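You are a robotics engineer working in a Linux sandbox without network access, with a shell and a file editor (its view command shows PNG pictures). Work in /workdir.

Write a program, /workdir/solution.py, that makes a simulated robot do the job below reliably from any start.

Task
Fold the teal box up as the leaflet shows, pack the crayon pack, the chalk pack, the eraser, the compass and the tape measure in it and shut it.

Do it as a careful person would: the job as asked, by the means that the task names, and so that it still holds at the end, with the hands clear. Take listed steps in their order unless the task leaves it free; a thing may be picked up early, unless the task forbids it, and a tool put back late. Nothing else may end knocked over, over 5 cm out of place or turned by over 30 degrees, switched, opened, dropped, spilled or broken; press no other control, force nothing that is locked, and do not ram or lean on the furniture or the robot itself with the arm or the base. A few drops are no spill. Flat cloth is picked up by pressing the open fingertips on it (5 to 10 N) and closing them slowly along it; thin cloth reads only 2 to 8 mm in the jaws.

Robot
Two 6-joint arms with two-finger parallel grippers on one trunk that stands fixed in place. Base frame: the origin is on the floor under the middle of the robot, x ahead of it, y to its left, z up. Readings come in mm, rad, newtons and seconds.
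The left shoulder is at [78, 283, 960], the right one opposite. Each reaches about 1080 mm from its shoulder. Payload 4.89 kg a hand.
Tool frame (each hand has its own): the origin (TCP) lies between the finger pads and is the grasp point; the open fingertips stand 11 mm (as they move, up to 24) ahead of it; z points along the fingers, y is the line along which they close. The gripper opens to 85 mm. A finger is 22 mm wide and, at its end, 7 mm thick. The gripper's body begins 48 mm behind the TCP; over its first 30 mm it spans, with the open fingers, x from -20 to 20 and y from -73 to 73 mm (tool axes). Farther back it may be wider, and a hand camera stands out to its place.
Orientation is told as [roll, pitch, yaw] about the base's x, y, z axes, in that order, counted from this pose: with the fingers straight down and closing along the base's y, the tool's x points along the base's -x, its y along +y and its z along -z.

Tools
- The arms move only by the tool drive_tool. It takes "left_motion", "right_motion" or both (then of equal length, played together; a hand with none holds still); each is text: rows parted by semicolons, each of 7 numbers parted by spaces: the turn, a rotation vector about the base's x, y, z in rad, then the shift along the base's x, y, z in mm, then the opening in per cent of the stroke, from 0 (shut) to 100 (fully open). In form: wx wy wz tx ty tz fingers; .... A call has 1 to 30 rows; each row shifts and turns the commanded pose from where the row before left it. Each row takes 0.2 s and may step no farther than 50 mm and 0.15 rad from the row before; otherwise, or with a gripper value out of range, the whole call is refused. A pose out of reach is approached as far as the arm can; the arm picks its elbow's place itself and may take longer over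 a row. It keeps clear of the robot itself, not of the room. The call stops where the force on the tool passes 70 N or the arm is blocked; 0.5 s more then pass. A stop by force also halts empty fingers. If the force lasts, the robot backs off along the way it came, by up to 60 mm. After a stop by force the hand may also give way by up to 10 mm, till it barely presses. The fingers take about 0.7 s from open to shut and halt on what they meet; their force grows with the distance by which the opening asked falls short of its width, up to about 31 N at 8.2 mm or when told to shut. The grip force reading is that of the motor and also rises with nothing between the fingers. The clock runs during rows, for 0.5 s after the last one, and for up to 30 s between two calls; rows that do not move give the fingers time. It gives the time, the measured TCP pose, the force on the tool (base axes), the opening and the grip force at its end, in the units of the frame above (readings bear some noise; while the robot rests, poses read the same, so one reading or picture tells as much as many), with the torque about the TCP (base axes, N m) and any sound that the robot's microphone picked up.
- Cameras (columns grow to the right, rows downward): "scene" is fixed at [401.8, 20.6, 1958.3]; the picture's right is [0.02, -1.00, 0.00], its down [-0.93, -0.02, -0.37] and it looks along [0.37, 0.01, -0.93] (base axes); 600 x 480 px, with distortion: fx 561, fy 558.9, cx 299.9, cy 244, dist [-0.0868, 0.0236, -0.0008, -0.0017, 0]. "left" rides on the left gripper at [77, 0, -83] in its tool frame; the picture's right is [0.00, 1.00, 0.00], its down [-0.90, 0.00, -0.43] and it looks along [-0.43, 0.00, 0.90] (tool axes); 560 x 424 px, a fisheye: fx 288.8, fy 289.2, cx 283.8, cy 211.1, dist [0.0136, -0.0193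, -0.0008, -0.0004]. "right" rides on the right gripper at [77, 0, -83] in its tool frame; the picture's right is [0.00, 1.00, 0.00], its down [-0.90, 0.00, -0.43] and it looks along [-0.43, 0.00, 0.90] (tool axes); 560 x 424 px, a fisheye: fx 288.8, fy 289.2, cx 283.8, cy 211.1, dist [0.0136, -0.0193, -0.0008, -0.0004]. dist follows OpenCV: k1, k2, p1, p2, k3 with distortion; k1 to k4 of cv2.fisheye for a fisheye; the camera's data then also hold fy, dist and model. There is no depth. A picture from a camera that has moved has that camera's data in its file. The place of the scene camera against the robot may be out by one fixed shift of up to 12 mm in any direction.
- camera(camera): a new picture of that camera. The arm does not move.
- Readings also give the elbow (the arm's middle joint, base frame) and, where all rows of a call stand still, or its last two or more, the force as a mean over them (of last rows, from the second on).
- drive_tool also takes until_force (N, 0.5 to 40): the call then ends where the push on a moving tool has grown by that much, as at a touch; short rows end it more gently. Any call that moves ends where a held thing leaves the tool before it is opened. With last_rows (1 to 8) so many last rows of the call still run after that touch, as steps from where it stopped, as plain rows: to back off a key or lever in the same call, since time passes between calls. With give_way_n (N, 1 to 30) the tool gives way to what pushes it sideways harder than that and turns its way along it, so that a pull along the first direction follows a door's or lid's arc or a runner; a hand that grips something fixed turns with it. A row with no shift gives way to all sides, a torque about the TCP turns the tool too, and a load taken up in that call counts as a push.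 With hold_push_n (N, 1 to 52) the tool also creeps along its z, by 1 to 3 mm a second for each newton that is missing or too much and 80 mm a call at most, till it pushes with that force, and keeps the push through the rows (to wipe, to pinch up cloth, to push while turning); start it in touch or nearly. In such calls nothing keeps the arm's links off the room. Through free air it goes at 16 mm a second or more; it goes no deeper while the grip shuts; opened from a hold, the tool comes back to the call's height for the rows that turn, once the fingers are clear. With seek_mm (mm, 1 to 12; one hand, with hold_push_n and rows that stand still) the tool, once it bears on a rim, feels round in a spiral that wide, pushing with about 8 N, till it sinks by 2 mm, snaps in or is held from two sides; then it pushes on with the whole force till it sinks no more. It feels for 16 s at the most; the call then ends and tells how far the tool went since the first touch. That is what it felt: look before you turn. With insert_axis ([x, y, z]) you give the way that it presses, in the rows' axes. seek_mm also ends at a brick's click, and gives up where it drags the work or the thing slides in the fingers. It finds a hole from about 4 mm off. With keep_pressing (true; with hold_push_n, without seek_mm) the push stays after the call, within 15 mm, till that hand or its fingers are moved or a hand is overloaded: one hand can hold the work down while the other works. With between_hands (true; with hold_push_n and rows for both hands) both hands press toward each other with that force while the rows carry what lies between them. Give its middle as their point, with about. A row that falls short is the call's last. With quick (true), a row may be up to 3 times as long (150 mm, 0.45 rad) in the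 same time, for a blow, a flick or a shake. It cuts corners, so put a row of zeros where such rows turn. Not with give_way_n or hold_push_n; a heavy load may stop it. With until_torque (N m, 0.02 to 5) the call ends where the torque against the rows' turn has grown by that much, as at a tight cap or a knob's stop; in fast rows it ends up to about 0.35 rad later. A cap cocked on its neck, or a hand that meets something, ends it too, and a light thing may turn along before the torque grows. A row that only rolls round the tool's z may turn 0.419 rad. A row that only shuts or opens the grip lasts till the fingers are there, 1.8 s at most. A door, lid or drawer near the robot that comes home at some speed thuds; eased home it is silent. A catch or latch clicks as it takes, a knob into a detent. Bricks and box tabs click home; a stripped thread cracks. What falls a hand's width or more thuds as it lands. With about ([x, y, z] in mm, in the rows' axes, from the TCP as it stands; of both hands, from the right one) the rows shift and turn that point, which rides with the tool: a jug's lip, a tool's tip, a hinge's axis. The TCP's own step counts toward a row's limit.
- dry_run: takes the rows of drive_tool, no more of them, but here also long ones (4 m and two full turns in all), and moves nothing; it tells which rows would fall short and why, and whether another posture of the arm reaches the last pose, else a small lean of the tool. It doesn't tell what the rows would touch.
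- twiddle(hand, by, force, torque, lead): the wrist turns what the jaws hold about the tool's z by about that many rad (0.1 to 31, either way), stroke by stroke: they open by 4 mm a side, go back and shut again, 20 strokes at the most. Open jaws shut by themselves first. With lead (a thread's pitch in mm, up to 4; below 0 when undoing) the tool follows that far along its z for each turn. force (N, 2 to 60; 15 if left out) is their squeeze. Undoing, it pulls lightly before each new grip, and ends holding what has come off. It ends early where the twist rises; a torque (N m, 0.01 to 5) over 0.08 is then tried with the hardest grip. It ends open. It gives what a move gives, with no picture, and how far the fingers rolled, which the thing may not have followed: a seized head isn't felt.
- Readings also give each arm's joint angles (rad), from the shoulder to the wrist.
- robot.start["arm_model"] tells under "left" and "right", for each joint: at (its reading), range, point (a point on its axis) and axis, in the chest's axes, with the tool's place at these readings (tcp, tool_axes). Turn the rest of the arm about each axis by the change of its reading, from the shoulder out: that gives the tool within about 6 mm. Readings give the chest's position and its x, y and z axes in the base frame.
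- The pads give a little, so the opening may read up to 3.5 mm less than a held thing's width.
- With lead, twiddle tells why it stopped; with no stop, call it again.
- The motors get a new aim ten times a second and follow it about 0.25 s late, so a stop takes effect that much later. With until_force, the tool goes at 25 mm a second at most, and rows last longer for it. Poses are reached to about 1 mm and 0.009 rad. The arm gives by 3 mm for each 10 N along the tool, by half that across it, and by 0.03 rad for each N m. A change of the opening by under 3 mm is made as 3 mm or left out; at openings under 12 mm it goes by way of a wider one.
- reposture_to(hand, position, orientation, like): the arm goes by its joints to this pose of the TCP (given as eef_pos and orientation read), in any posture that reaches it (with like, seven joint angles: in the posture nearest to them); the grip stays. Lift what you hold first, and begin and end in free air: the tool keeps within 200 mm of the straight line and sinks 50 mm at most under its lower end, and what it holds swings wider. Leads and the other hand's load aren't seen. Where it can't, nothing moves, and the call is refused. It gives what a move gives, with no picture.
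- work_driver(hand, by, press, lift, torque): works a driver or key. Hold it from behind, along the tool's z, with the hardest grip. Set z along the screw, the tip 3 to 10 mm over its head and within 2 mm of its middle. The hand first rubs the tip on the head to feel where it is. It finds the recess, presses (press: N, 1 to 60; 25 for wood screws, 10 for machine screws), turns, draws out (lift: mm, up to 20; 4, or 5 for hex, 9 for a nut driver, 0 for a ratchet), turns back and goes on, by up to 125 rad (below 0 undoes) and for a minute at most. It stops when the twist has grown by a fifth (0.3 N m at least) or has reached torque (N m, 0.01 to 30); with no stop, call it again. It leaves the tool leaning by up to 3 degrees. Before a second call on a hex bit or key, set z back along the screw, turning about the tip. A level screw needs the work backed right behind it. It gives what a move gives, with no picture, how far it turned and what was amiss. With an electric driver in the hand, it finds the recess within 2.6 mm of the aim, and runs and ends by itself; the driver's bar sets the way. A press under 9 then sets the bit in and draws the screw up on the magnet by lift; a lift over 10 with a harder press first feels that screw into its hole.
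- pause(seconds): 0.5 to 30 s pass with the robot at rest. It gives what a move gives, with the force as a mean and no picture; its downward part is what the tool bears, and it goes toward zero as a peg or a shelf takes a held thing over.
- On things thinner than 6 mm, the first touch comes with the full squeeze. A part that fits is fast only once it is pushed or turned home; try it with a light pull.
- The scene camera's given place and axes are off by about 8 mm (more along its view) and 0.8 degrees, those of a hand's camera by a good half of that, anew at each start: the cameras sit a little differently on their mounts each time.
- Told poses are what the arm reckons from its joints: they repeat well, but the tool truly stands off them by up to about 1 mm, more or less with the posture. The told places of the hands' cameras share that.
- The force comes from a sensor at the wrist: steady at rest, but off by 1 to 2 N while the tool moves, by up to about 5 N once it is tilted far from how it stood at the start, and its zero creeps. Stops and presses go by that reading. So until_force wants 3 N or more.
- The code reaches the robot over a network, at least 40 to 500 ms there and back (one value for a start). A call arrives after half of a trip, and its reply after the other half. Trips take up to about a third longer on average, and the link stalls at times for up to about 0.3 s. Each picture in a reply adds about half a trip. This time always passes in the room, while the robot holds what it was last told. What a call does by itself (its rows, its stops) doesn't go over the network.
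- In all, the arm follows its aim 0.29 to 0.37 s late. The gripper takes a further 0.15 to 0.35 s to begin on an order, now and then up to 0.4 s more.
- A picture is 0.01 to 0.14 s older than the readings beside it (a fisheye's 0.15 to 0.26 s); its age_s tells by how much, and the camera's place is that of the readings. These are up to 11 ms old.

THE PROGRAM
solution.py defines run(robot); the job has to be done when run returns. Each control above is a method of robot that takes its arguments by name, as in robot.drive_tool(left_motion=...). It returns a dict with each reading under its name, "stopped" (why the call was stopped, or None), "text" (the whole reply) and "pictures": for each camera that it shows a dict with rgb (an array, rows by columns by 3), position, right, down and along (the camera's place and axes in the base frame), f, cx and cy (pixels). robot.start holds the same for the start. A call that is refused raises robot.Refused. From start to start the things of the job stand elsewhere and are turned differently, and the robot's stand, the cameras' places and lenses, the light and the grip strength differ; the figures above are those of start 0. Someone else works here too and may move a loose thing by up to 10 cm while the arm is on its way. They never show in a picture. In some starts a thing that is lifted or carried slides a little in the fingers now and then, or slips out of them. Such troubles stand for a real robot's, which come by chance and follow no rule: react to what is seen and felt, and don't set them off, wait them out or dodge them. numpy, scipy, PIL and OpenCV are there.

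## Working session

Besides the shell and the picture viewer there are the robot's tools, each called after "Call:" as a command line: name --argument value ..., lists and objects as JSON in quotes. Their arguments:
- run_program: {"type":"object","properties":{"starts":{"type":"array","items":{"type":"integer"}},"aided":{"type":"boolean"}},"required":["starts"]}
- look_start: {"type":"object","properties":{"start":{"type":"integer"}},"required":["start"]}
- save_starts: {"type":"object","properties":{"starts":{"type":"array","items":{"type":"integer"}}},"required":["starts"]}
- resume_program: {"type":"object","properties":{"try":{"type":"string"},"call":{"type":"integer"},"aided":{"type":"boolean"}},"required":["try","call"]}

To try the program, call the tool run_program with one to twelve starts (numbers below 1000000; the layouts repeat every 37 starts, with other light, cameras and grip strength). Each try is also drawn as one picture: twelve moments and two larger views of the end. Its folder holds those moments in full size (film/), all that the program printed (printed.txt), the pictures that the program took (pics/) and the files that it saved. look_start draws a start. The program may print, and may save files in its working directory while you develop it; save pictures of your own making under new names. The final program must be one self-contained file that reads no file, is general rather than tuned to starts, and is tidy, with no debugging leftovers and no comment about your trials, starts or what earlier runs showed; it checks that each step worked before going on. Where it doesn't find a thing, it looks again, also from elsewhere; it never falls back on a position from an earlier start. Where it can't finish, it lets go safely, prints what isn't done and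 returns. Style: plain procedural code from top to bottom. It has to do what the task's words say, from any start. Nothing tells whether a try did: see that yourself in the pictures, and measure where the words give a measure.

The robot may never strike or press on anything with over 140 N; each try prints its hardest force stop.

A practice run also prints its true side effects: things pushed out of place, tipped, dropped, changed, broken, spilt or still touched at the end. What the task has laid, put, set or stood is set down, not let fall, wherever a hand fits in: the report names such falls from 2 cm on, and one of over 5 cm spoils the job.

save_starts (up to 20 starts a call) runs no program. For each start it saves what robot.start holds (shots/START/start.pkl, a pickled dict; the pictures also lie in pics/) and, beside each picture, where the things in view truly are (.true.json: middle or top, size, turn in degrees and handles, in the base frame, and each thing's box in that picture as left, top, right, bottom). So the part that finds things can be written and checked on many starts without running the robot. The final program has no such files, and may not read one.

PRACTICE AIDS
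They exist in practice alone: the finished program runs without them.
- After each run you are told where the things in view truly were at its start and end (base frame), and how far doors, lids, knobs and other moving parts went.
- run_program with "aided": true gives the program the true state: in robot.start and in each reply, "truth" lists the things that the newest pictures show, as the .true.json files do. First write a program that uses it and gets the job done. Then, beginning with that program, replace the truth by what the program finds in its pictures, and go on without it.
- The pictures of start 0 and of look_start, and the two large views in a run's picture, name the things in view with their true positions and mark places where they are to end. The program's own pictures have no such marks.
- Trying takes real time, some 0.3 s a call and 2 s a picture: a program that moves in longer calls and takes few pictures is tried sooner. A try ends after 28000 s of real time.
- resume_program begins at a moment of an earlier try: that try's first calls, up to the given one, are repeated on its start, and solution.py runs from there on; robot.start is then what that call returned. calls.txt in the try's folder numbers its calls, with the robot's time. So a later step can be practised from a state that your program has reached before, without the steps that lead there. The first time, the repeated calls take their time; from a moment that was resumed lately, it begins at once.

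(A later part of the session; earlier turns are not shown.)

Call:
run_program --starts '[76,116,109,121,92,93,94,95,97,98,99,100]'

```text
start 76: the program ran to its end; ended at 791 s after 387 calls; force stops 0; side effects: none; picture: runs/076_start76/film.png
truly, at the start (base frame, mm): teal box middle [796.0, -122.0, 741.0], turned -6.0 degrees; crayon pack middle [852.0, 254.0, 749.0], turned 144.0 degrees; teal box inside top [796.0, -120.0, 743.0], turned -6.0 degrees; chalk pack middle [758.0, 390.0, 750.0], turned 110.0 degrees; eraser middle [770.0, -340.0, 748.0], turned -81.0 degrees; compass middle [643.0, -378.0, 748.0], turned -165.0 degrees; tape measure middle [839.0, -396.0, 749.0], turned -157.0 degrees; teal box left front ear middle [660.0, -210.0, 741.0], turned to -0.0 degrees (shut 90.0, open 0.0); teal box inner wall middle [779.0, -276.0, 741.0], turned to -0.0 degrees (shut 90.0, open 0.0); teal box wall top middle [782.0, -249.0, 741.0], turned to -0.0 degrees (shut 90.0, open 0.0); teal box front wall middle [785.0, -222.0, 741.0], turned to -0.0 degrees (shut 90.0, open 0.0); teal box left lid wing middle [703.0, 89.0, 741.0], turned to 0.0 degrees (shut 90.0, open 0.0); teal box left side middle [671.0, -108.0, 741.0], turned to 0.0 degrees (shut 90.0, open 0.0); teal box left back ear middle [682.0, -8.0, 741.0], turned to 0.0 degrees (shut 90.0, open 0.0); teal box lid flap middle [828.0, 164.0, 741.0], turned to 0.0 degrees (shut 90.0, open 0.0); teal box right front ear middle [910.0, -237.0, 741.0], turned to -0.0 degrees (shut 90.0, open 0.0)
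truly, at the end (base frame, mm): teal box middle [760.0, -93.0, 741.0], turned 0.0 degrees; crayon pack middle [722.0, -46.0, 752.0], turned 180.0 degrees; teal box inside top [760.0, -92.0, 743.0], turned 0.0 degrees; chalk pack middle [728.0, -104.0, 753.0], turned -180.0 degrees; eraser middle [746.0, -142.0, 751.0], turned 0.0 degrees; compass middle [801.0, -53.0, 751.0], turned -136.0 degrees; tape measure middle [810.0, -104.0, 752.0], turned 158.0 degrees; teal box left front ear middle [688.0, -167.0, 765.0], turned to 89.6 degrees (shut 90.0, open 0.0)
truly, parts that move: teal box left front ear turns from 90 (shut) to 0 (open) degrees: -0 at the start, -48.8 to 149.6 on the way, 89.6 at the end; teal box inner wall turns from 90 (shut) to 0 (open) degrees: -0 at the start, -0 to 139.3 on the way, 86.8 at the end; teal box wall top turns from 90 (shut) to 0 (open) degrees: -0 at the start, -0 to 95 on the way, 92.6 at the end; teal box front wall turns from 90 (shut) to 0 (open) degrees: -0 at the start, -0.2 to 90.7 on the way, 89.4 at the end; teal box left lid wing turns from 90 (shut) to 0 (open) degrees: 0 at the start, 0 to 160.2 on the way, 94.3 at the end; teal box left side turns from 90 (shut) to 0 (open) degrees: 0 at the start, 0 to 151.7 on the way, 90.2 at the end; teal box left back ear turns from 90 (shut) to 0 (open) degrees: 0 at the start, -48.8 to 149.4 on the way, 89.4 at the end; teal box lid flap turns from 90 (shut) to 0 (open) degrees: 0 at the start, 0 to 104.1 on the way, 86.2 at the end
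The box is folded, packed and shut.

start 116: the program ran to its end; ended at 911 s after 389 calls; force stops 0; side effects: none; picture: runs/076_start116/film.png
truly, at the start (base frame, mm): teal box middle [760.0, -59.0, 741.0], turned 6.0 degrees; crayon pack middle [838.0, 440.0, 749.0], turned -163.0 degrees; teal box inside top [760.0, -57.0, 743.0], turned 6.0 degrees; chalk pack middle [862.0, 311.0, 750.0], turned 118.0 degrees; eraser middle [732.0, -388.0, 748.0], turned 163.0 degrees; compass middle [852.0, -408.0, 748.0], turned -20.0 degrees; tape measure middle [879.0, -280.0, 749.0], turned 11.0 degrees; teal box left lid wing middle [625.0, 127.0, 741.0], turned to 0.0 degrees (shut 90.0, open 0.0); teal box lid flap middle [730.0, 227.0, 741.0], turned to 0.0 degrees (shut 90.0, open 0.0); teal box left back ear middle [625.0, 28.0, 741.0], turned to 0.0 degrees (shut 90.0, open 0.0); teal box lid middle [740.0, 137.0, 741.0], turned to 0.0 degrees (shut 90.0, open 0.0); teal box left front ear middle [646.0, -174.0, 741.0], turned to -0.0 degrees (shut 90.0, open 0.0); teal box back wall middle [750.0, 42.0, 741.0], turned to -0.0 degrees (shut 90.0, open 0.0); teal box inner wall middle [777.0, -213.0, 741.0], turned to -0.0 degrees (shut 90.0, open 0.0); teal box left side middle [635.0, -72.0, 741.0], turned to 0.0 degrees (shut 90.0, open 0.0); teal box wall top middle [774.0, -186.0, 741.0], turned to -0.0 degrees (shut 90.0, open 0.0)
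truly, at the end (base frame, mm): teal box middle [772.0, -54.0, 741.0], turned 2.0 degrees; crayon pack middle [730.0, -7.0, 752.0], turned -178.0 degrees; teal box inside top [772.0, -52.0, 743.0], turned 2.0 degrees; chalk pack middle [738.0, -66.0, 753.0], turned -178.0 degrees; eraser middle [759.0, -102.0, 751.0], turned -178.0 degrees; compass middle [811.0, -10.0, 751.0], turned 11.0 degrees; tape measure middle [825.0, -65.0, 752.0], turned -48.0 degrees
truly, parts that move: teal box left lid wing turns from 90 (shut) to 0 (open) degrees: 0 at the start, 0 to 159.2 on the way, 93.9 at the end; teal box lid flap turns from 90 (shut) to 0 (open) degrees: 0 at the start, 0 to 105 on the way, 85.7 at the end; teal box left back ear turns from 90 (shut) to 0 (open) degrees: 0 at the start, -36.9 to 149.6 on the way, 89.4 at the end; teal box lid turns from 90 (shut) to 0 (open) degrees: 0 at the start, -0.5 to 93.3 on the way, 93.3 at the end; teal box left front ear turns from 90 (shut) to 0 (open) degrees: -0 at the start, -37 to 151.5 on the way, 89.6 at the end; teal box back wall turns from 90 (shut) to 0 (open) degrees: -0 at the start, -0.7 to 90.5 on the way, 87.4 at the end; teal box inner wall turns from 90 (shut) to 0 (open) degrees: -0 at the start, -0 to 138.3 on the way, 87.7 at the end; teal box left side turns from 90 (shut) to 0 (open) degrees: 0 at the start, 0 to 148.7 on the way, 89.7 at the end
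The box is folded, packed and shut.

start 109: the program ran to its end; ended at 795 s after 387 calls; force stops 0; side effects: none; picture: runs/076_start109/film.png
truly, at the start (base frame, mm): teal box middle [828.0, -48.0, 741.0], turned 29.0 degrees; crayon pack middle [890.0, 299.0, 749.0], turned -167.0 degrees; teal box inside top [827.0, -47.0, 743.0], turned 29.0 degrees; chalk pack middle [748.0, 356.0, 750.0], turned 140.0 degrees; eraser middle [796.0, -299.0, 748.0], turned -108.0 degrees; compass middle [727.0, -287.0, 748.0], turned -160.0 degrees; tape measure middle [883.0, -307.0, 749.0], turned -147.0 degrees; teal box left front ear middle [769.0, -199.0, 741.0], turned to -0.0 degrees (shut 90.0, open 0.0); teal box left lid wing middle [630.0, 69.0, 741.0], turned to 0.0 degrees (shut 90.0, open 0.0); teal box lid flap middle [687.0, 202.0, 741.0], turned to 0.0 degrees (shut 90.0, open 0.0); teal box left side middle [719.0, -110.0, 741.0], turned to 0.0 degrees (shut 90.0, open 0.0); teal box lid middle [732.0, 123.0, 741.0], turned to -0.0 degrees (shut 90.0, open 0.0); teal box left back ear middle [670.0, -23.0, 741.0], turned to 0.0 degrees (shut 90.0, open 0.0); teal box back wall middle [779.0, 39.0, 741.0], turned to -0.0 degrees (shut 90.0, open 0.0); teal box right lid wing middle [831.0, 182.0, 741.0], turned to 0.0 degrees (shut 90.0, open 0.0)
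truly, at the end (base frame, mm): teal box middle [763.0, -48.0, 741.0], turned 0.0 degrees; crayon pack middle [723.0, -1.0, 752.0], turned -179.0 degrees; teal box inside top [763.0, -46.0, 743.0], turned 0.0 degrees; chalk pack middle [729.0, -60.0, 753.0], turned -180.0 degrees; eraser middle [748.0, -99.0, 751.0], turned -179.0 degrees; compass middle [803.0, -7.0, 751.0], turned -130.0 degrees; tape measure middle [812.0, -61.0, 752.0], turned 153.0 degrees
truly, parts that move: teal box left front ear turns from 90 (shut) to 0 (open) degrees: -0 at the start, -45.5 to 151.6 on the way, 89.6 at the end; teal box left lid wing turns from 90 (shut) to 0 (open) degrees: 0 at the start, 0 to 159.7 on the way, 94.1 at the end; teal box lid flap turns from 90 (shut) to 0 (open) degrees: 0 at the start, 0 to 100.7 on the way, 85.4 at the end; teal box left side turns from 90 (shut) to 0 (open) degrees: 0 at the start, -0.5 to 150.8 on the way, 90.1 at the end; teal box lid turns from 90 (shut) to 0 (open) degrees: -0 at the start, -0.4 to 93.2 on the way, 93.2 at the end; teal box left back ear turns from 90 (shut) to 0 (open) degrees: 0 at the start, -45.4 to 148.9 on the way, 89.4 at the end; teal box back wall turns from 90 (shut) to 0 (open) degrees: -0 at the start, -0.5 to 90.5 on the way, 87.4 at the end; teal box right lid wing turns from 90 (shut) to 0 (open) degrees: 0 at the start, 0 to 162.1 on the way, 95.4 at the end
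The box is folded, packed and shut.

start 121: the program ran to its end; ended at 882 s after 412 calls; force stops 0; side effects: none; picture: runs/076_start121/film.png
truly, at the start (base frame, mm): teal box middle [833.0, 74.0, 741.0], turned 21.0 degrees; crayon pack middle [871.0, 562.0, 749.0], turned 162.0 degrees; teal box inside top [832.0, 76.0, 743.0], turned 21.0 degrees; chalk pack middle [881.0, 440.0, 750.0], turned 7.0 degrees; eraser middle [706.0, -174.0, 748.0], turned 123.0 degrees; compass middle [877.0, -382.0, 748.0], turned 99.0 degrees; tape measure middle [899.0, -176.0, 749.0], turned 72.0 degrees; teal box left lid wing middle [654.0, 220.0, 741.0], turned to 0.0 degrees (shut 90.0, open 0.0); teal box left back ear middle [680.0, 123.0, 741.0], turned to 0.0 degrees (shut 90.0, open 0.0); teal box left front ear middle [751.0, -66.0, 741.0], turned to -0.0 degrees (shut 90.0, open 0.0); teal box lid middle [763.0, 258.0, 741.0], turned to 0.0 degrees (shut 90.0, open 0.0); teal box lid flap middle [731.0, 343.0, 741.0], turned to 0.0 degrees (shut 90.0, open 0.0); teal box left side middle [715.0, 30.0, 741.0], turned to 0.0 degrees (shut 90.0, open 0.0); teal box back wall middle [797.0, 168.0, 741.0], turned to -0.0 degrees (shut 90.0, open 0.0); teal box inner wall middle [887.0, -71.0, 741.0], turned to -0.0 degrees (shut 90.0, open 0.0); teal box wall top middle [878.0, -46.0, 741.0], turned to -0.0 degrees (shut 90.0, open 0.0)
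truly, at the end (base frame, mm): teal box middle [779.0, 69.0, 741.0], turned 1.0 degrees; crayon pack middle [818.0, 118.0, 752.0], turned -180.0 degrees; teal box inside top [779.0, 70.0, 743.0], turned 1.0 degrees; chalk pack middle [812.0, 58.0, 753.0], turned 1.0 degrees; eraser middle [795.0, 20.0, 751.0], turned -180.0 degrees; compass middle [736.0, 113.0, 751.0], turned 70.0 degrees; tape measure middle [727.0, 58.0, 752.0], turned 103.0 degrees
truly, parts that move: teal box left lid wing turns from 90 (shut) to 0 (open) degrees: 0 at the start, 0 to 160.6 on the way, 94.6 at the end; teal box left back ear turns from 90 (shut) to 0 (open) degrees: 0 at the start, -45 to 148.7 on the way, 89.4 at the end; teal box left front ear turns from 90 (shut) to 0 (open) degrees: -0 at the start, -45 to 150.5 on the way, 89.6 at the end; teal box lid turns from 90 (shut) to 0 (open) degrees: 0 at the start, -0.4 to 93.5 on the way, 93.5 at the end; teal box lid flap turns from 90 (shut) to 0 (open) degrees: 0 at the start, 0 to 100.4 on the way, 85.3 at the end; teal box left side turns from 90 (shut) to 0 (open) degrees: 0 at the start, 0 to 150.7 on the way, 89.8 at the end; teal box back wall turns from 90 (shut) to 0 (open) degrees: -0 at the start, -0.9 to 90.5 on the way, 87.4 at the end; teal box inner wall turns from 90 (shut) to 0 (open) degrees: -0 at the start, -0 to 138.2 on the way, 88.2 at the end
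The box is folded, packed and shut.

start 92: the program ran to its end; ended at 841 s after 405 calls; force stops 0; side effects: none; picture: runs/076_start92/film.png
truly, at the start (base frame, mm): teal box middle [818.0, -98.0, 741.0], turned 3.0 degrees; crayon pack middle [749.0, 352.0, 749.0], turned -160.0 degrees; teal box inside top [818.0, -97.0, 743.0], turned 3.0 degrees; chalk pack middle [950.0, 231.0, 750.0], turned 88.0 degrees; eraser middle [731.0, -335.0, 748.0], turned -176.0 degrees; compass middle [897.0, -340.0, 748.0], turned 23.0 degrees; tape measure middle [926.0, -414.0, 749.0], turned 178.0 degrees; teal box left lid wing middle [693.0, 95.0, 741.0], turned to 0.0 degrees (shut 90.0, open 0.0); teal box left back ear middle [688.0, -5.0, 741.0], turned to 0.0 degrees (shut 90.0, open 0.0); teal box left side middle [693.0, -105.0, 741.0], turned to 0.0 degrees (shut 90.0, open 0.0); teal box left front ear middle [698.0, -207.0, 741.0], turned to -0.0 degrees (shut 90.0, open 0.0); teal box lid middle [808.0, 98.0, 741.0], turned to 0.0 degrees (shut 90.0, open 0.0); teal box lid flap middle [803.0, 188.0, 741.0], turned to 0.0 degrees (shut 90.0, open 0.0); teal box inner wall middle [827.0, -253.0, 741.0], turned to -0.0 degrees (shut 90.0, open 0.0); teal box back wall middle [813.0, 2.0, 741.0], turned to -0.0 degrees (shut 90.0, open 0.0); teal box wall top middle [825.0, -226.0, 741.0], turned to -0.0 degrees (shut 90.0, open 0.0)
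truly, at the end (base frame, mm): teal box middle [784.0, -78.0, 741.0], turned 0.0 degrees; crayon pack middle [745.0, -32.0, 752.0], turned 179.0 degrees; teal box inside top [784.0, -76.0, 743.0], turned 0.0 degrees; chalk pack middle [749.0, -90.0, 753.0], turned 180.0 degrees; eraser middle [768.0, -125.0, 751.0], turned 180.0 degrees; compass middle [825.0, -36.0, 751.0], turned 53.0 degrees; tape measure middle [833.0, -90.0, 752.0], turned 132.0 degrees
truly, parts that move: teal box left lid wing turns from 90 (shut) to 0 (open) degrees: 0 at the start, 0 to 160.5 on the way, 94.7 at the end; teal box left back ear turns from 90 (shut) to 0 (open) degrees: 0 at the start, -36.5 to 149.5 on the way, 89.4 at the end; teal box left side turns from 90 (shut) to 0 (open) degrees: 0 at the start, 0 to 148.6 on the way, 89.3 at the end; teal box left front ear turns from 90 (shut) to 0 (open) degrees: -0 at the start, -36.5 to 151.7 on the way, 89.6 at the end; teal box lid turns from 90 (shut) to 0 (open) degrees: 0 at the start, -0.4 to 93.1 on the way, 93.1 at the end; teal box lid flap turns from 90 (shut) to 0 (open) degrees: 0 at the start, 0 to 105.9 on the way, 86.4 at the end; teal box inner wall turns from 90 (shut) to 0 (open) degrees: -0 at the start, -0 to 135.9 on the way, 89.8 at the end; teal box back wall turns from 90 (shut) to 0 (open) degrees: -0 at the start, -0.9 to 90.5 on the way, 87.4 at the end
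The box is folded, packed and shut.

start 93: the program ran to its end; ended at 1002 s after 400 calls; force stops 0; side effects: none; picture: runs/076_start93/film.png
truly, at the start (base frame, mm): teal box middle [792.0, -95.0, 741.0], turned 18.0 degrees; crayon pack middle [849.0, 432.0, 749.0], turned 157.0 degrees; teal box inside top [792.0, -94.0, 743.0], turned 18.0 degrees; chalk pack middle [867.0, 256.0, 750.0], turned -157.0 degrees; eraser middle [956.0, -346.0, 748.0], turned -99.0 degrees; compass middle [864.0, -359.0, 748.0], turned -5.0 degrees; tape measure middle [721.0, -409.0, 749.0], turned 173.0 degrees; teal box left front ear middle [705.0, -232.0, 741.0], turned to -0.0 degrees (shut 90.0, open 0.0); teal box left lid wing middle [620.0, 57.0, 741.0], turned to 0.0 degrees (shut 90.0, open 0.0); teal box left side middle [673.0, -135.0, 741.0], turned to 0.0 degrees (shut 90.0, open 0.0); teal box lid flap middle [702.0, 177.0, 741.0], turned to 0.0 degrees (shut 90.0, open 0.0); teal box lid middle [730.0, 91.0, 741.0], turned to -0.0 degrees (shut 90.0, open 0.0); teal box inner wall middle [841.0, -243.0, 741.0], turned to -0.0 degrees (shut 90.0, open 0.0); teal box wall top middle [832.0, -217.0, 741.0], turned to -0.0 degrees (shut 90.0, open 0.0); teal box front wall middle [824.0, -191.0, 741.0], turned to -0.0 degrees (shut 90.0, open 0.0); teal box left back ear middle [641.0, -40.0, 741.0], turned to 0.0 degrees (shut 90.0, open 0.0)
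truly, at the end (base frame, mm): teal box middle [780.0, -107.0, 741.0], turned -1.0 degrees; crayon pack middle [742.0, -57.0, 752.0], turned 180.0 degrees; teal box inside top [780.0, -105.0, 743.0], turned -1.0 degrees; chalk pack middle [747.0, -117.0, 753.0], turned 179.0 degrees; eraser middle [767.0, -151.0, 751.0], turned 179.0 degrees; compass middle [823.0, -65.0, 751.0], turned 23.0 degrees; tape measure middle [834.0, -115.0, 752.0], turned 111.0 degrees
truly, parts that move: teal box left front ear turns from 90 (shut) to 0 (open) degrees: -0 at the start, -44.2 to 151 on the way, 89.6 at the end; teal box left lid wing turns from 90 (shut) to 0 (open) degrees: 0 at the start, 0 to 159.7 on the way, 94.3 at the end; teal box left side turns from 90 (shut) to 0 (open) degrees: 0 at the start, 0 to 150.5 on the way, 90.1 at the end; teal box lid flap turns from 90 (shut) to 0 (open) degrees: 0 at the start, 0 to 104.7 on the way, 85.8 at the end; teal box lid turns from 90 (shut) to 0 (open) degrees: -0 at the start, -0.4 to 93.5 on the way, 93.5 at the end; teal box inner wall turns from 90 (shut) to 0 (open) degrees: -0 at the start, -0 to 139.9 on the way, 87.5 at the end; teal box wall top turns from 90 (shut) to 0 (open) degrees: -0 at the start, -0 to 95.1 on the way, 92 at the end; teal box front wall turns from 90 (shut) to 0 (open) degrees: -0 at the start, -0.2 to 90.7 on the way, 89.4 at the end
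The box is folded, packed and shut.

start 94: the program ran to its end; ended at 824 s after 389 calls; force stops 0; side effects: none; picture: runs/076_start94/film.png
truly, at the start (base frame, mm): teal box middle [773.0, 2.0, 741.0], turned 6.0 degrees; crayon pack middle [793.0, 480.0, 749.0], turned -132.0 degrees; teal box inside top [773.0, 4.0, 743.0], turned 6.0 degrees; chalk pack middle [739.0, 342.0, 750.0], turned 17.0 degrees; eraser middle [844.0, -263.0, 748.0], turned 102.0 degrees; compass middle [914.0, -237.0, 748.0], turned -104.0 degrees; tape measure middle [891.0, -418.0, 749.0], turned 46.0 degrees; teal box left lid wing middle [637.0, 188.0, 741.0], turned to 0.0 degrees (shut 90.0, open 0.0); teal box left back ear middle [637.0, 89.0, 741.0], turned to 0.0 degrees (shut 90.0, open 0.0); teal box lid flap middle [742.0, 288.0, 741.0], turned to 0.0 degrees (shut 90.0, open 0.0); teal box lid middle [752.0, 198.0, 741.0], turned to 0.0 degrees (shut 90.0, open 0.0); teal box left side middle [648.0, -11.0, 741.0], turned to 0.0 degrees (shut 90.0, open 0.0); teal box back wall middle [762.0, 103.0, 741.0], turned to -0.0 degrees (shut 90.0, open 0.0); teal box right lid wing middle [866.0, 213.0, 741.0], turned to 0.0 degrees (shut 90.0, open 0.0)
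truly, at the end (base frame, mm): teal box middle [781.0, -35.0, 741.0], turned 0.0 degrees; crayon pack middle [741.0, 14.0, 752.0], turned -180.0 degrees; teal box inside top [781.0, -33.0, 743.0], turned 0.0 degrees; chalk pack middle [748.0, -46.0, 753.0], turned 0.0 degrees; eraser middle [767.0, -84.0, 751.0], turned 180.0 degrees; compass middle [824.0, 8.0, 751.0], turned -88.0 degrees; tape measure middle [836.0, -46.0, 752.0], turned 1.0 degrees
truly, parts that move: teal box left lid wing turns from 90 (shut) to 0 (open) degrees: 0 at the start, 0 to 161.7 on the way, 95.3 at the end; teal box left back ear turns from 90 (shut) to 0 (open) degrees: 0 at the start, -40.1 to 149.1 on the way, 89.4 at the end; teal box lid flap turns from 90 (shut) to 0 (open) degrees: 0 at the start, 0 to 101.6 on the way, 85.9 at the end; teal box lid turns from 90 (shut) to 0 (open) degrees: 0 at the start, -0.4 to 93.2 on the way, 93.2 at the end; teal box left side turns from 90 (shut) to 0 (open) degrees: 0 at the start, 0 to 149.5 on the way, 90.1 at the end; teal box back wall turns from 90 (shut) to 0 (open) degrees: -0 at the start, -1.1 to 90.5 on the way, 87.4 at the end; teal box right lid wing turns from 90 (shut) to 0 (open) degrees: 0 at the start, 0 to 163.5 on the way, 95.9 at the end; teal box front wall turns from 90 (shut) to 0 (open) degrees: -0 at the start, -0.2 to 90.7 on the way, 89.4 at the end
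The box is folded, packed and shut.

start 95: the program ran to its end; ended at 798 s after 387 calls; force stops 0; side effects: none; picture: runs/076_start95/film.png
truly, at the start (base frame, mm): teal box middle [806.0, -56.0, 741.0], turned 18.0 degrees; crayon pack middle [922.0, 355.0, 749.0], turned -7.0 degrees; teal box inside top [805.0, -54.0, 743.0], turned 18.0 degrees; chalk pack middle [778.0, 424.0, 750.0], turned -9.0 degrees; eraser middle [948.0, -343.0, 748.0], turned -88.0 degrees; compass middle [864.0, -296.0, 748.0], turned 100.0 degrees; tape measure middle [763.0, -441.0, 749.0], turned 132.0 degrees; teal box left lid wing middle [634.0, 98.0, 741.0], turned to 0.0 degrees (shut 90.0, open 0.0); teal box lid flap middle [717.0, 217.0, 741.0], turned to 0.0 degrees (shut 90.0, open 0.0); teal box left front ear middle [718.0, -192.0, 741.0], turned to -0.0 degrees (shut 90.0, open 0.0); teal box lid middle [745.0, 131.0, 741.0], turned to -0.0 degrees (shut 90.0, open 0.0); teal box left back ear middle [655.0, 1.0, 741.0], turned to 0.0 degrees (shut 90.0, open 0.0); teal box inner wall middle [854.0, -203.0, 741.0], turned to -0.0 degrees (shut 90.0, open 0.0); teal box wall top middle [845.0, -178.0, 741.0], turned to -0.0 degrees (shut 90.0, open 0.0); teal box left side middle [686.0, -95.0, 741.0], turned to 0.0 degrees (shut 90.0, open 0.0)
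truly, at the end (base frame, mm): teal box middle [779.0, -36.0, 741.0], turned -1.0 degrees; crayon pack middle [740.0, 9.0, 752.0], turned -1.0 degrees; teal box inside top [779.0, -34.0, 743.0], turned -1.0 degrees; chalk pack middle [744.0, -50.0, 753.0], turned -1.0 degrees; eraser middle [763.0, -85.0, 751.0], turned -2.0 degrees; compass middle [822.0, 4.0, 751.0], turned 113.0 degrees; tape measure middle [831.0, -48.0, 752.0], turned 85.0 degrees
truly, parts that move: teal box left lid wing turns from 90 (shut) to 0 (open) degrees: 0 at the start, 0 to 161 on the way, 94.8 at the end; teal box lid flap turns from 90 (shut) to 0 (open) degrees: 0 at the start, 0 to 103.3 on the way, 86 at the end; teal box left front ear turns from 90 (shut) to 0 (open) degrees: -0 at the start, -38.9 to 149.5 on the way, 89.6 at the end; teal box lid turns from 90 (shut) to 0 (open) degrees: -0 at the start, -0.4 to 93.3 on the way, 93.3 at the end; teal box left back ear turns from 90 (shut) to 0 (open) degrees: 0 at the start, -38.8 to 149.2 on the way, 89.4 at the end; teal box inner wall turns from 90 (shut) to 0 (open) degrees: -0 at the start, -0 to 139.1 on the way, 87.2 at the end; teal box wall top turns from 90 (shut) to 0 (open) degrees: -0 at the start, -0 to 95.1 on the way, 92.3 at the end; teal box left side turns from 90 (shut) to 0 (open) degrees: 0 at the start, 0 to 149.2 on the way, 90 at the end
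The box is folded, packed and shut.

start 97: the program ran to its end; ended at 1008 s after 404 calls; force stops 0; side effects: none; picture: runs/076_start97/film.png
truly, at the start (base frame, mm): teal box middle [810.0, 6.0, 741.0], turned 1.0 degrees; crayon pack middle [823.0, 399.0, 749.0], turned -171.0 degrees; teal box inside top [810.0, 8.0, 743.0], turned 1.0 degrees; chalk pack middle [713.0, 484.0, 750.0], turned -118.0 degrees; eraser middle [712.0, -274.0, 748.0], turned 18.0 degrees; compass middle [861.0, -241.0, 748.0], turned -72.0 degrees; tape measure middle [807.0, -368.0, 749.0], turned 76.0 degrees; teal box left lid wing middle [691.0, 203.0, 741.0], turned to 0.0 degrees (shut 90.0, open 0.0); teal box lid flap middle [804.0, 294.0, 741.0], turned to 0.0 degrees (shut 90.0, open 0.0); teal box lid middle [806.0, 203.0, 741.0], turned to 0.0 degrees (shut 90.0, open 0.0); teal box left back ear middle [682.0, 104.0, 741.0], turned to 0.0 degrees (shut 90.0, open 0.0); teal box left front ear middle [687.0, -98.0, 741.0], turned to -0.0 degrees (shut 90.0, open 0.0); teal box inner wall middle [813.0, -149.0, 741.0], turned to -0.0 degrees (shut 90.0, open 0.0); teal box wall top middle [813.0, -122.0, 741.0], turned to -0.0 degrees (shut 90.0, open 0.0); teal box back wall middle [808.0, 107.0, 741.0], turned to -0.0 degrees (shut 90.0, open 0.0); teal box front wall middle [812.0, -94.0, 741.0], turned to -0.0 degrees (shut 90.0, open 0.0)
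truly, at the end (base frame, mm): teal box middle [781.0, -18.0, 741.0], turned -1.0 degrees; crayon pack middle [742.0, 30.0, 752.0], turned 179.0 degrees; teal box inside top [781.0, -16.0, 743.0], turned -1.0 degrees; chalk pack middle [747.0, -29.0, 753.0], turned 179.0 degrees; eraser middle [766.0, -66.0, 751.0], turned 179.0 degrees; compass middle [823.0, 23.0, 751.0], turned -58.0 degrees; tape measure middle [833.0, -31.0, 752.0], turned 29.0 degrees
truly, parts that move: teal box left lid wing turns from 90 (shut) to 0 (open) degrees: 0 at the start, 0 to 162.1 on the way, 95.6 at the end; teal box lid flap turns from 90 (shut) to 0 (open) degrees: 0 at the start, 0 to 103.9 on the way, 85.9 at the end; teal box lid turns from 90 (shut) to 0 (open) degrees: 0 at the start, -0.3 to 93.3 on the way, 93.3 at the end; teal box left back ear turns from 90 (shut) to 0 (open) degrees: 0 at the start, -46.6 to 148.6 on the way, 89.4 at the end; teal box left front ear turns from 90 (shut) to 0 (open) degrees: -0 at the start, -46.7 to 150.4 on the way, 89.6 at the end; teal box inner wall turns from 90 (shut) to 0 (open) degrees: -0 at the start, -0 to 139.1 on the way, 87.6 at the end; teal box wall top turns from 90 (shut) to 0 (open) degrees: -0 at the start, -0 to 95.1 on the way, 91.9 at the end; teal box back wall turns from 90 (shut) to 0 (open) degrees: -0 at the start, -0.6 to 90.5 on the way, 87.4 at the end
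The box is folded, packed and shut.

start 98: the program ran to its end; ended at 863 s after 382 calls; force stops 0; side effects: none; picture: runs/076_start98/film.png
truly, at the start (base frame, mm): teal box middle [758.0, -58.0, 741.0], turned 17.0 degrees; crayon pack middle [744.0, 351.0, 749.0], turned -102.0 degrees; teal box inside top [757.0, -56.0, 743.0], turned 17.0 degrees; chalk pack middle [843.0, 357.0, 750.0], turned -136.0 degrees; eraser middle [907.0, -288.0, 748.0], turned -61.0 degrees; compass middle [772.0, -298.0, 748.0], turned 43.0 degrees; tape measure middle [795.0, -397.0, 749.0], turned -51.0 degrees; teal box lid flap middle [675.0, 218.0, 741.0], turned to 0.0 degrees (shut 90.0, open 0.0); teal box left lid wing middle [590.0, 100.0, 741.0], turned to 0.0 degrees (shut 90.0, open 0.0); teal box left front ear middle [667.0, -192.0, 741.0], turned to -0.0 degrees (shut 90.0, open 0.0); teal box lid middle [701.0, 130.0, 741.0], turned to -0.0 degrees (shut 90.0, open 0.0); teal box left side middle [637.0, -94.0, 741.0], turned to 0.0 degrees (shut 90.0, open 0.0); teal box left back ear middle [609.0, 2.0, 741.0], turned to 0.0 degrees (shut 90.0, open 0.0); teal box back wall middle [729.0, 39.0, 741.0], turned to -0.0 degrees (shut 90.0, open 0.0); teal box right lid wing middle [811.0, 166.0, 741.0], turned to 0.0 degrees (shut 90.0, open 0.0); teal box inner wall middle [802.0, -206.0, 741.0], turned to -0.0 degrees (shut 90.0, open 0.0)
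truly, at the end (base frame, mm): teal box middle [750.0, -58.0, 741.0], turned -1.0 degrees; crayon pack middle [712.0, -12.0, 752.0], turned 179.0 degrees; teal box inside top [750.0, -56.0, 743.0], turned -1.0 degrees; chalk pack middle [718.0, -70.0, 753.0], turned 179.0 degrees; eraser middle [734.0, -107.0, 751.0], turned 0.0 degrees; compass middle [792.0, -16.0, 751.0], turned 57.0 degrees; tape measure middle [801.0, -74.0, 752.0], turned -96.0 degrees
truly, parts that move: teal box lid flap turns from 90 (shut) to 0 (open) degrees: 0 at the start, 0 to 107.7 on the way, 86.5 at the end; teal box left lid wing turns from 90 (shut) to 0 (open) degrees: 0 at the start, 0 to 159.5 on the way, 94 at the end; teal box left front ear turns from 90 (shut) to 0 (open) degrees: -0 at the start, -30.7 to 151.4 on the way, 89.6 at the end; teal box lid turns from 90 (shut) to 0 (open) degrees: -0 at the start, -0.4 to 93 on the way, 93 at the end; teal box left side turns from 90 (shut) to 0 (open) degrees: 0 at the start, 0 to 147.3 on the way, 89.4 at the end; teal box left back ear turns from 90 (shut) to 0 (open) degrees: 0 at the start, -30.7 to 151 on the way, 89.4 at the end; teal box back wall turns from 90 (shut) to 0 (open) degrees: -0 at the start, -0.5 to 90.5 on the way, 87.4 at the end; teal box right lid wing turns from 90 (shut) to 0 (open) degrees: 0 at the start, 0 to 160.8 on the way, 94.7 at the end
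The box is folded, packed and shut.

start 99: the program ran to its end; ended at 825 s after 382 calls; force stops 0; side effects: none; picture: runs/076_start99/film.png
truly, at the start (base frame, mm): teal box middle [801.0, -75.0, 741.0], turned -9.0 degrees; crayon pack middle [853.0, 316.0, 749.0], turned -6.0 degrees; teal box inside top [801.0, -73.0, 743.0], turned -9.0 degrees; chalk pack middle [717.0, 275.0, 750.0], turned -79.0 degrees; eraser middle [840.0, -519.0, 748.0], turned -164.0 degrees; compass middle [829.0, -389.0, 748.0], turned -156.0 degrees; tape measure middle [684.0, -358.0, 749.0], turned -6.0 degrees; teal box left lid wing middle [719.0, 140.0, 741.0], turned to 0.0 degrees (shut 90.0, open 0.0); teal box lid flap middle [846.0, 209.0, 741.0], turned to 0.0 degrees (shut 90.0, open 0.0); teal box left back ear middle [693.0, 44.0, 741.0], turned to 0.0 degrees (shut 90.0, open 0.0); teal box lid middle [832.0, 119.0, 741.0], turned to 0.0 degrees (shut 90.0, open 0.0); teal box inner wall middle [776.0, -228.0, 741.0], turned to -0.0 degrees (shut 90.0, open 0.0); teal box back wall middle [817.0, 25.0, 741.0], turned to -0.0 degrees (shut 90.0, open 0.0); teal box wall top middle [781.0, -201.0, 741.0], turned to -0.0 degrees (shut 90.0, open 0.0); teal box left front ear middle [661.0, -156.0, 741.0], turned to -0.0 degrees (shut 90.0, open 0.0); teal box front wall middle [785.0, -174.0, 741.0], turned to -0.0 degrees (shut 90.0, open 0.0)
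truly, at the end (base frame, mm): teal box middle [780.0, -130.0, 741.0], turned 0.0 degrees; crayon pack middle [741.0, -81.0, 752.0], turned 1.0 degrees; teal box inside top [780.0, -128.0, 743.0], turned 0.0 degrees; chalk pack middle [748.0, -141.0, 753.0], turned 0.0 degrees; eraser middle [766.0, -177.0, 751.0], turned 0.0 degrees; compass middle [821.0, -88.0, 751.0], turned -126.0 degrees; tape measure middle [833.0, -143.0, 752.0], turned -51.0 degrees; teal box left front ear middle [708.0, -203.0, 766.0], turned to 89.6 degrees (shut 90.0, open 0.0)
truly, parts that move: teal box left lid wing turns from 90 (shut) to 0 (open) degrees: 0 at the start, 0 to 160.8 on the way, 94.7 at the end; teal box lid flap turns from 90 (shut) to 0 (open) degrees: 0 at the start, 0 to 105 on the way, 86.3 at the end; teal box left back ear turns from 90 (shut) to 0 (open) degrees: 0 at the start, -41.3 to 147.6 on the way, 89.4 at the end; teal box lid turns from 90 (shut) to 0 (open) degrees: 0 at the start, -0.4 to 93.1 on the way, 93.1 at the end; teal box inner wall turns from 90 (shut) to 0 (open) degrees: -0 at the start, -0 to 138.3 on the way, 86.9 at the end; teal box back wall turns from 90 (shut) to 0 (open) degrees: -0 at the start, -0.6 to 90.5 on the way, 87.4 at the end; teal box wall top turns from 90 (shut) to 0 (open) degrees: -0 at the start, -0 to 95 on the way, 92.4 at the end; teal box left front ear turns from 90 (shut) to 0 (open) degrees: -0 at the start, -41.4 to 151.5 on the way, 89.6 at the end
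The box is folded, packed and shut.

start 100: the program ran to its end; ended at 890 s after 378 calls; force stops 0; side effects: none; picture: runs/076_start100/film.png
truly, at the start (base frame, mm): teal box middle [759.0, -25.0, 741.0], turned -1.0 degrees; crayon pack middle [882.0, 387.0, 749.0], turned 144.0 degrees; teal box inside top [759.0, -23.0, 743.0], turned -1.0 degrees; chalk pack middle [690.0, 359.0, 750.0], turned -56.0 degrees; eraser middle [880.0, -433.0, 748.0], turned 82.0 degrees; compass middle [860.0, -322.0, 748.0], turned -115.0 degrees; tape measure middle [760.0, -320.0, 749.0], turned -52.0 degrees; teal box inner wall middle [757.0, -180.0, 741.0], turned to -0.0 degrees (shut 90.0, open 0.0); teal box wall top middle [757.0, -153.0, 741.0], turned to -0.0 degrees (shut 90.0, open 0.0); teal box front wall middle [757.0, -126.0, 741.0], turned to -0.0 degrees (shut 90.0, open 0.0); teal box left front ear middle [632.0, -126.0, 741.0], turned to -0.0 degrees (shut 90.0, open 0.0); teal box left lid wing middle [646.0, 176.0, 741.0], turned to 0.0 degrees (shut 90.0, open 0.0); teal box lid flap middle [762.0, 262.0, 741.0], turned to 0.0 degrees (shut 90.0, open 0.0); teal box right front ear middle [883.0, -129.0, 741.0], turned to -0.0 degrees (shut 90.0, open 0.0); teal box left back ear middle [634.0, 77.0, 741.0], turned to 0.0 degrees (shut 90.0, open 0.0); teal box lid middle [761.0, 171.0, 741.0], turned to 0.0 degrees (shut 90.0, open 0.0)
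truly, at the end (base frame, mm): teal box middle [772.0, -29.0, 741.0], turned -2.0 degrees; crayon pack middle [732.0, 18.0, 752.0], turned 178.0 degrees; teal box inside top [772.0, -27.0, 743.0], turned -2.0 degrees; chalk pack middle [738.0, -40.0, 753.0], turned -2.0 degrees; eraser middle [754.0, -75.0, 751.0], turned 178.0 degrees; compass middle [813.0, 13.0, 751.0], turned -87.0 degrees; tape measure middle [822.0, -45.0, 752.0], turned -111.0 degrees
truly, parts that move: teal box inner wall turns from 90 (shut) to 0 (open) degrees: -0 at the start, -0 to 137.6 on the way, 87.3 at the end; teal box wall top turns from 90 (shut) to 0 (open) degrees: -0 at the start, -0 to 95 on the way, 92.1 at the end; teal box front wall turns from 90 (shut) to 0 (open) degrees: -0 at the start, -0.2 to 90.7 on the way, 89.4 at the end; teal box left front ear turns from 90 (shut) to 0 (open) degrees: -0 at the start, -33.9 to 152.1 on the way, 89.6 at the end; teal box left lid wing turns from 90 (shut) to 0 (open) degrees: 0 at the start, 0 to 158.1 on the way, 93.5 at the end; teal box lid flap turns from 90 (shut) to 0 (open) degrees: 0 at the start, 0 to 109 on the way, 86.3 at the end; teal box right front ear turns from 90 (shut) to 0 (open) degrees: -0 at the start, -40.7 to 151.1 on the way, 89.6 at the end; teal box left back ear turns from 90 (shut) to 0 (open) degrees: 0 at the start, -33.9 to 150.6 on the way, 89.4 at the end
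The box is folded, packed and shut.
```

View /workdir/runs/076_start121/film.png

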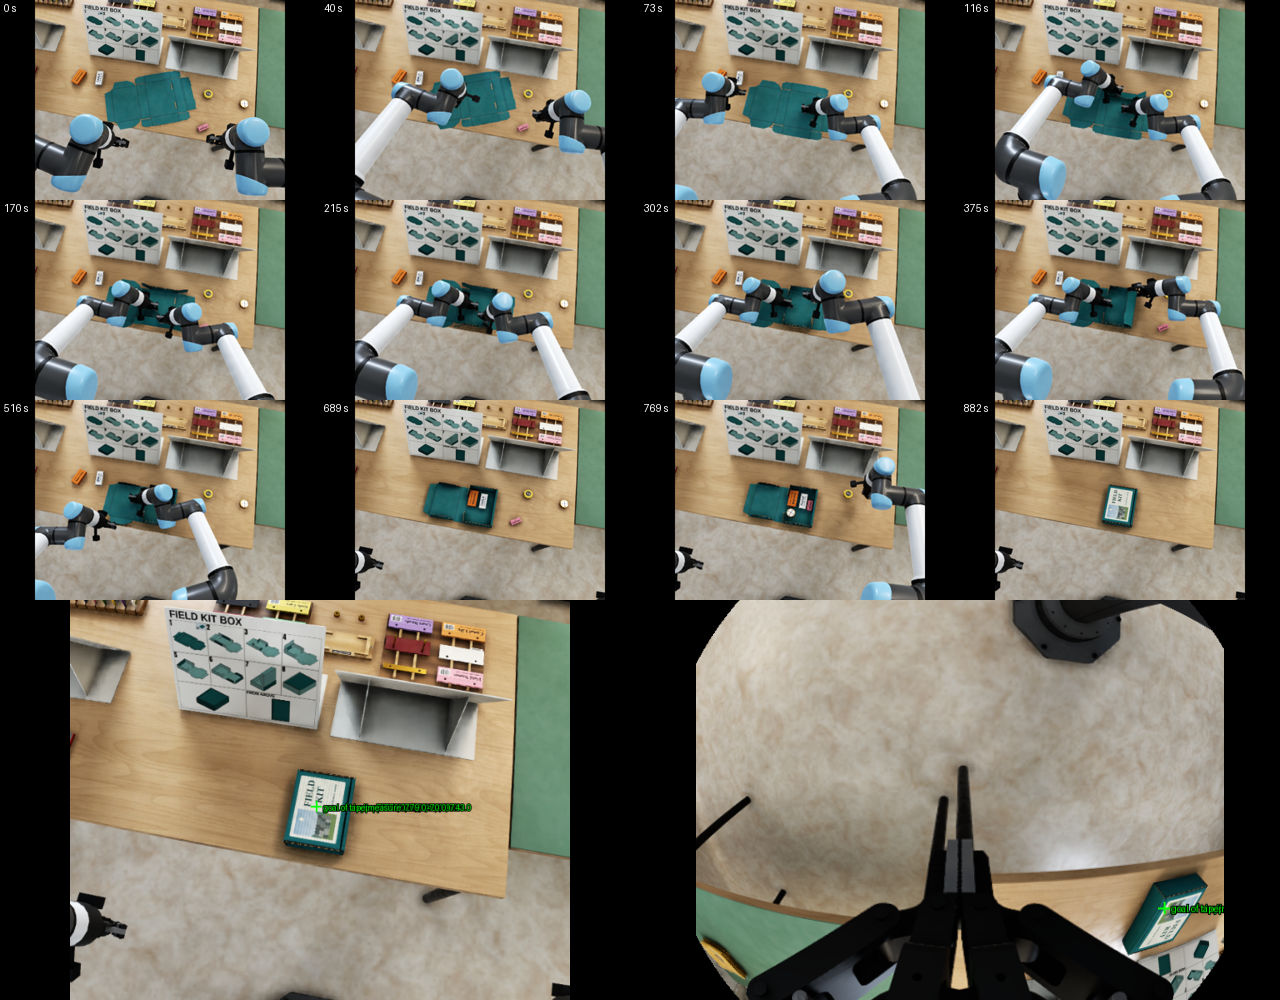

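```bash
cd /workdir && cp solution.py /tmp/solution_076.py
```

```text
(no output)
```

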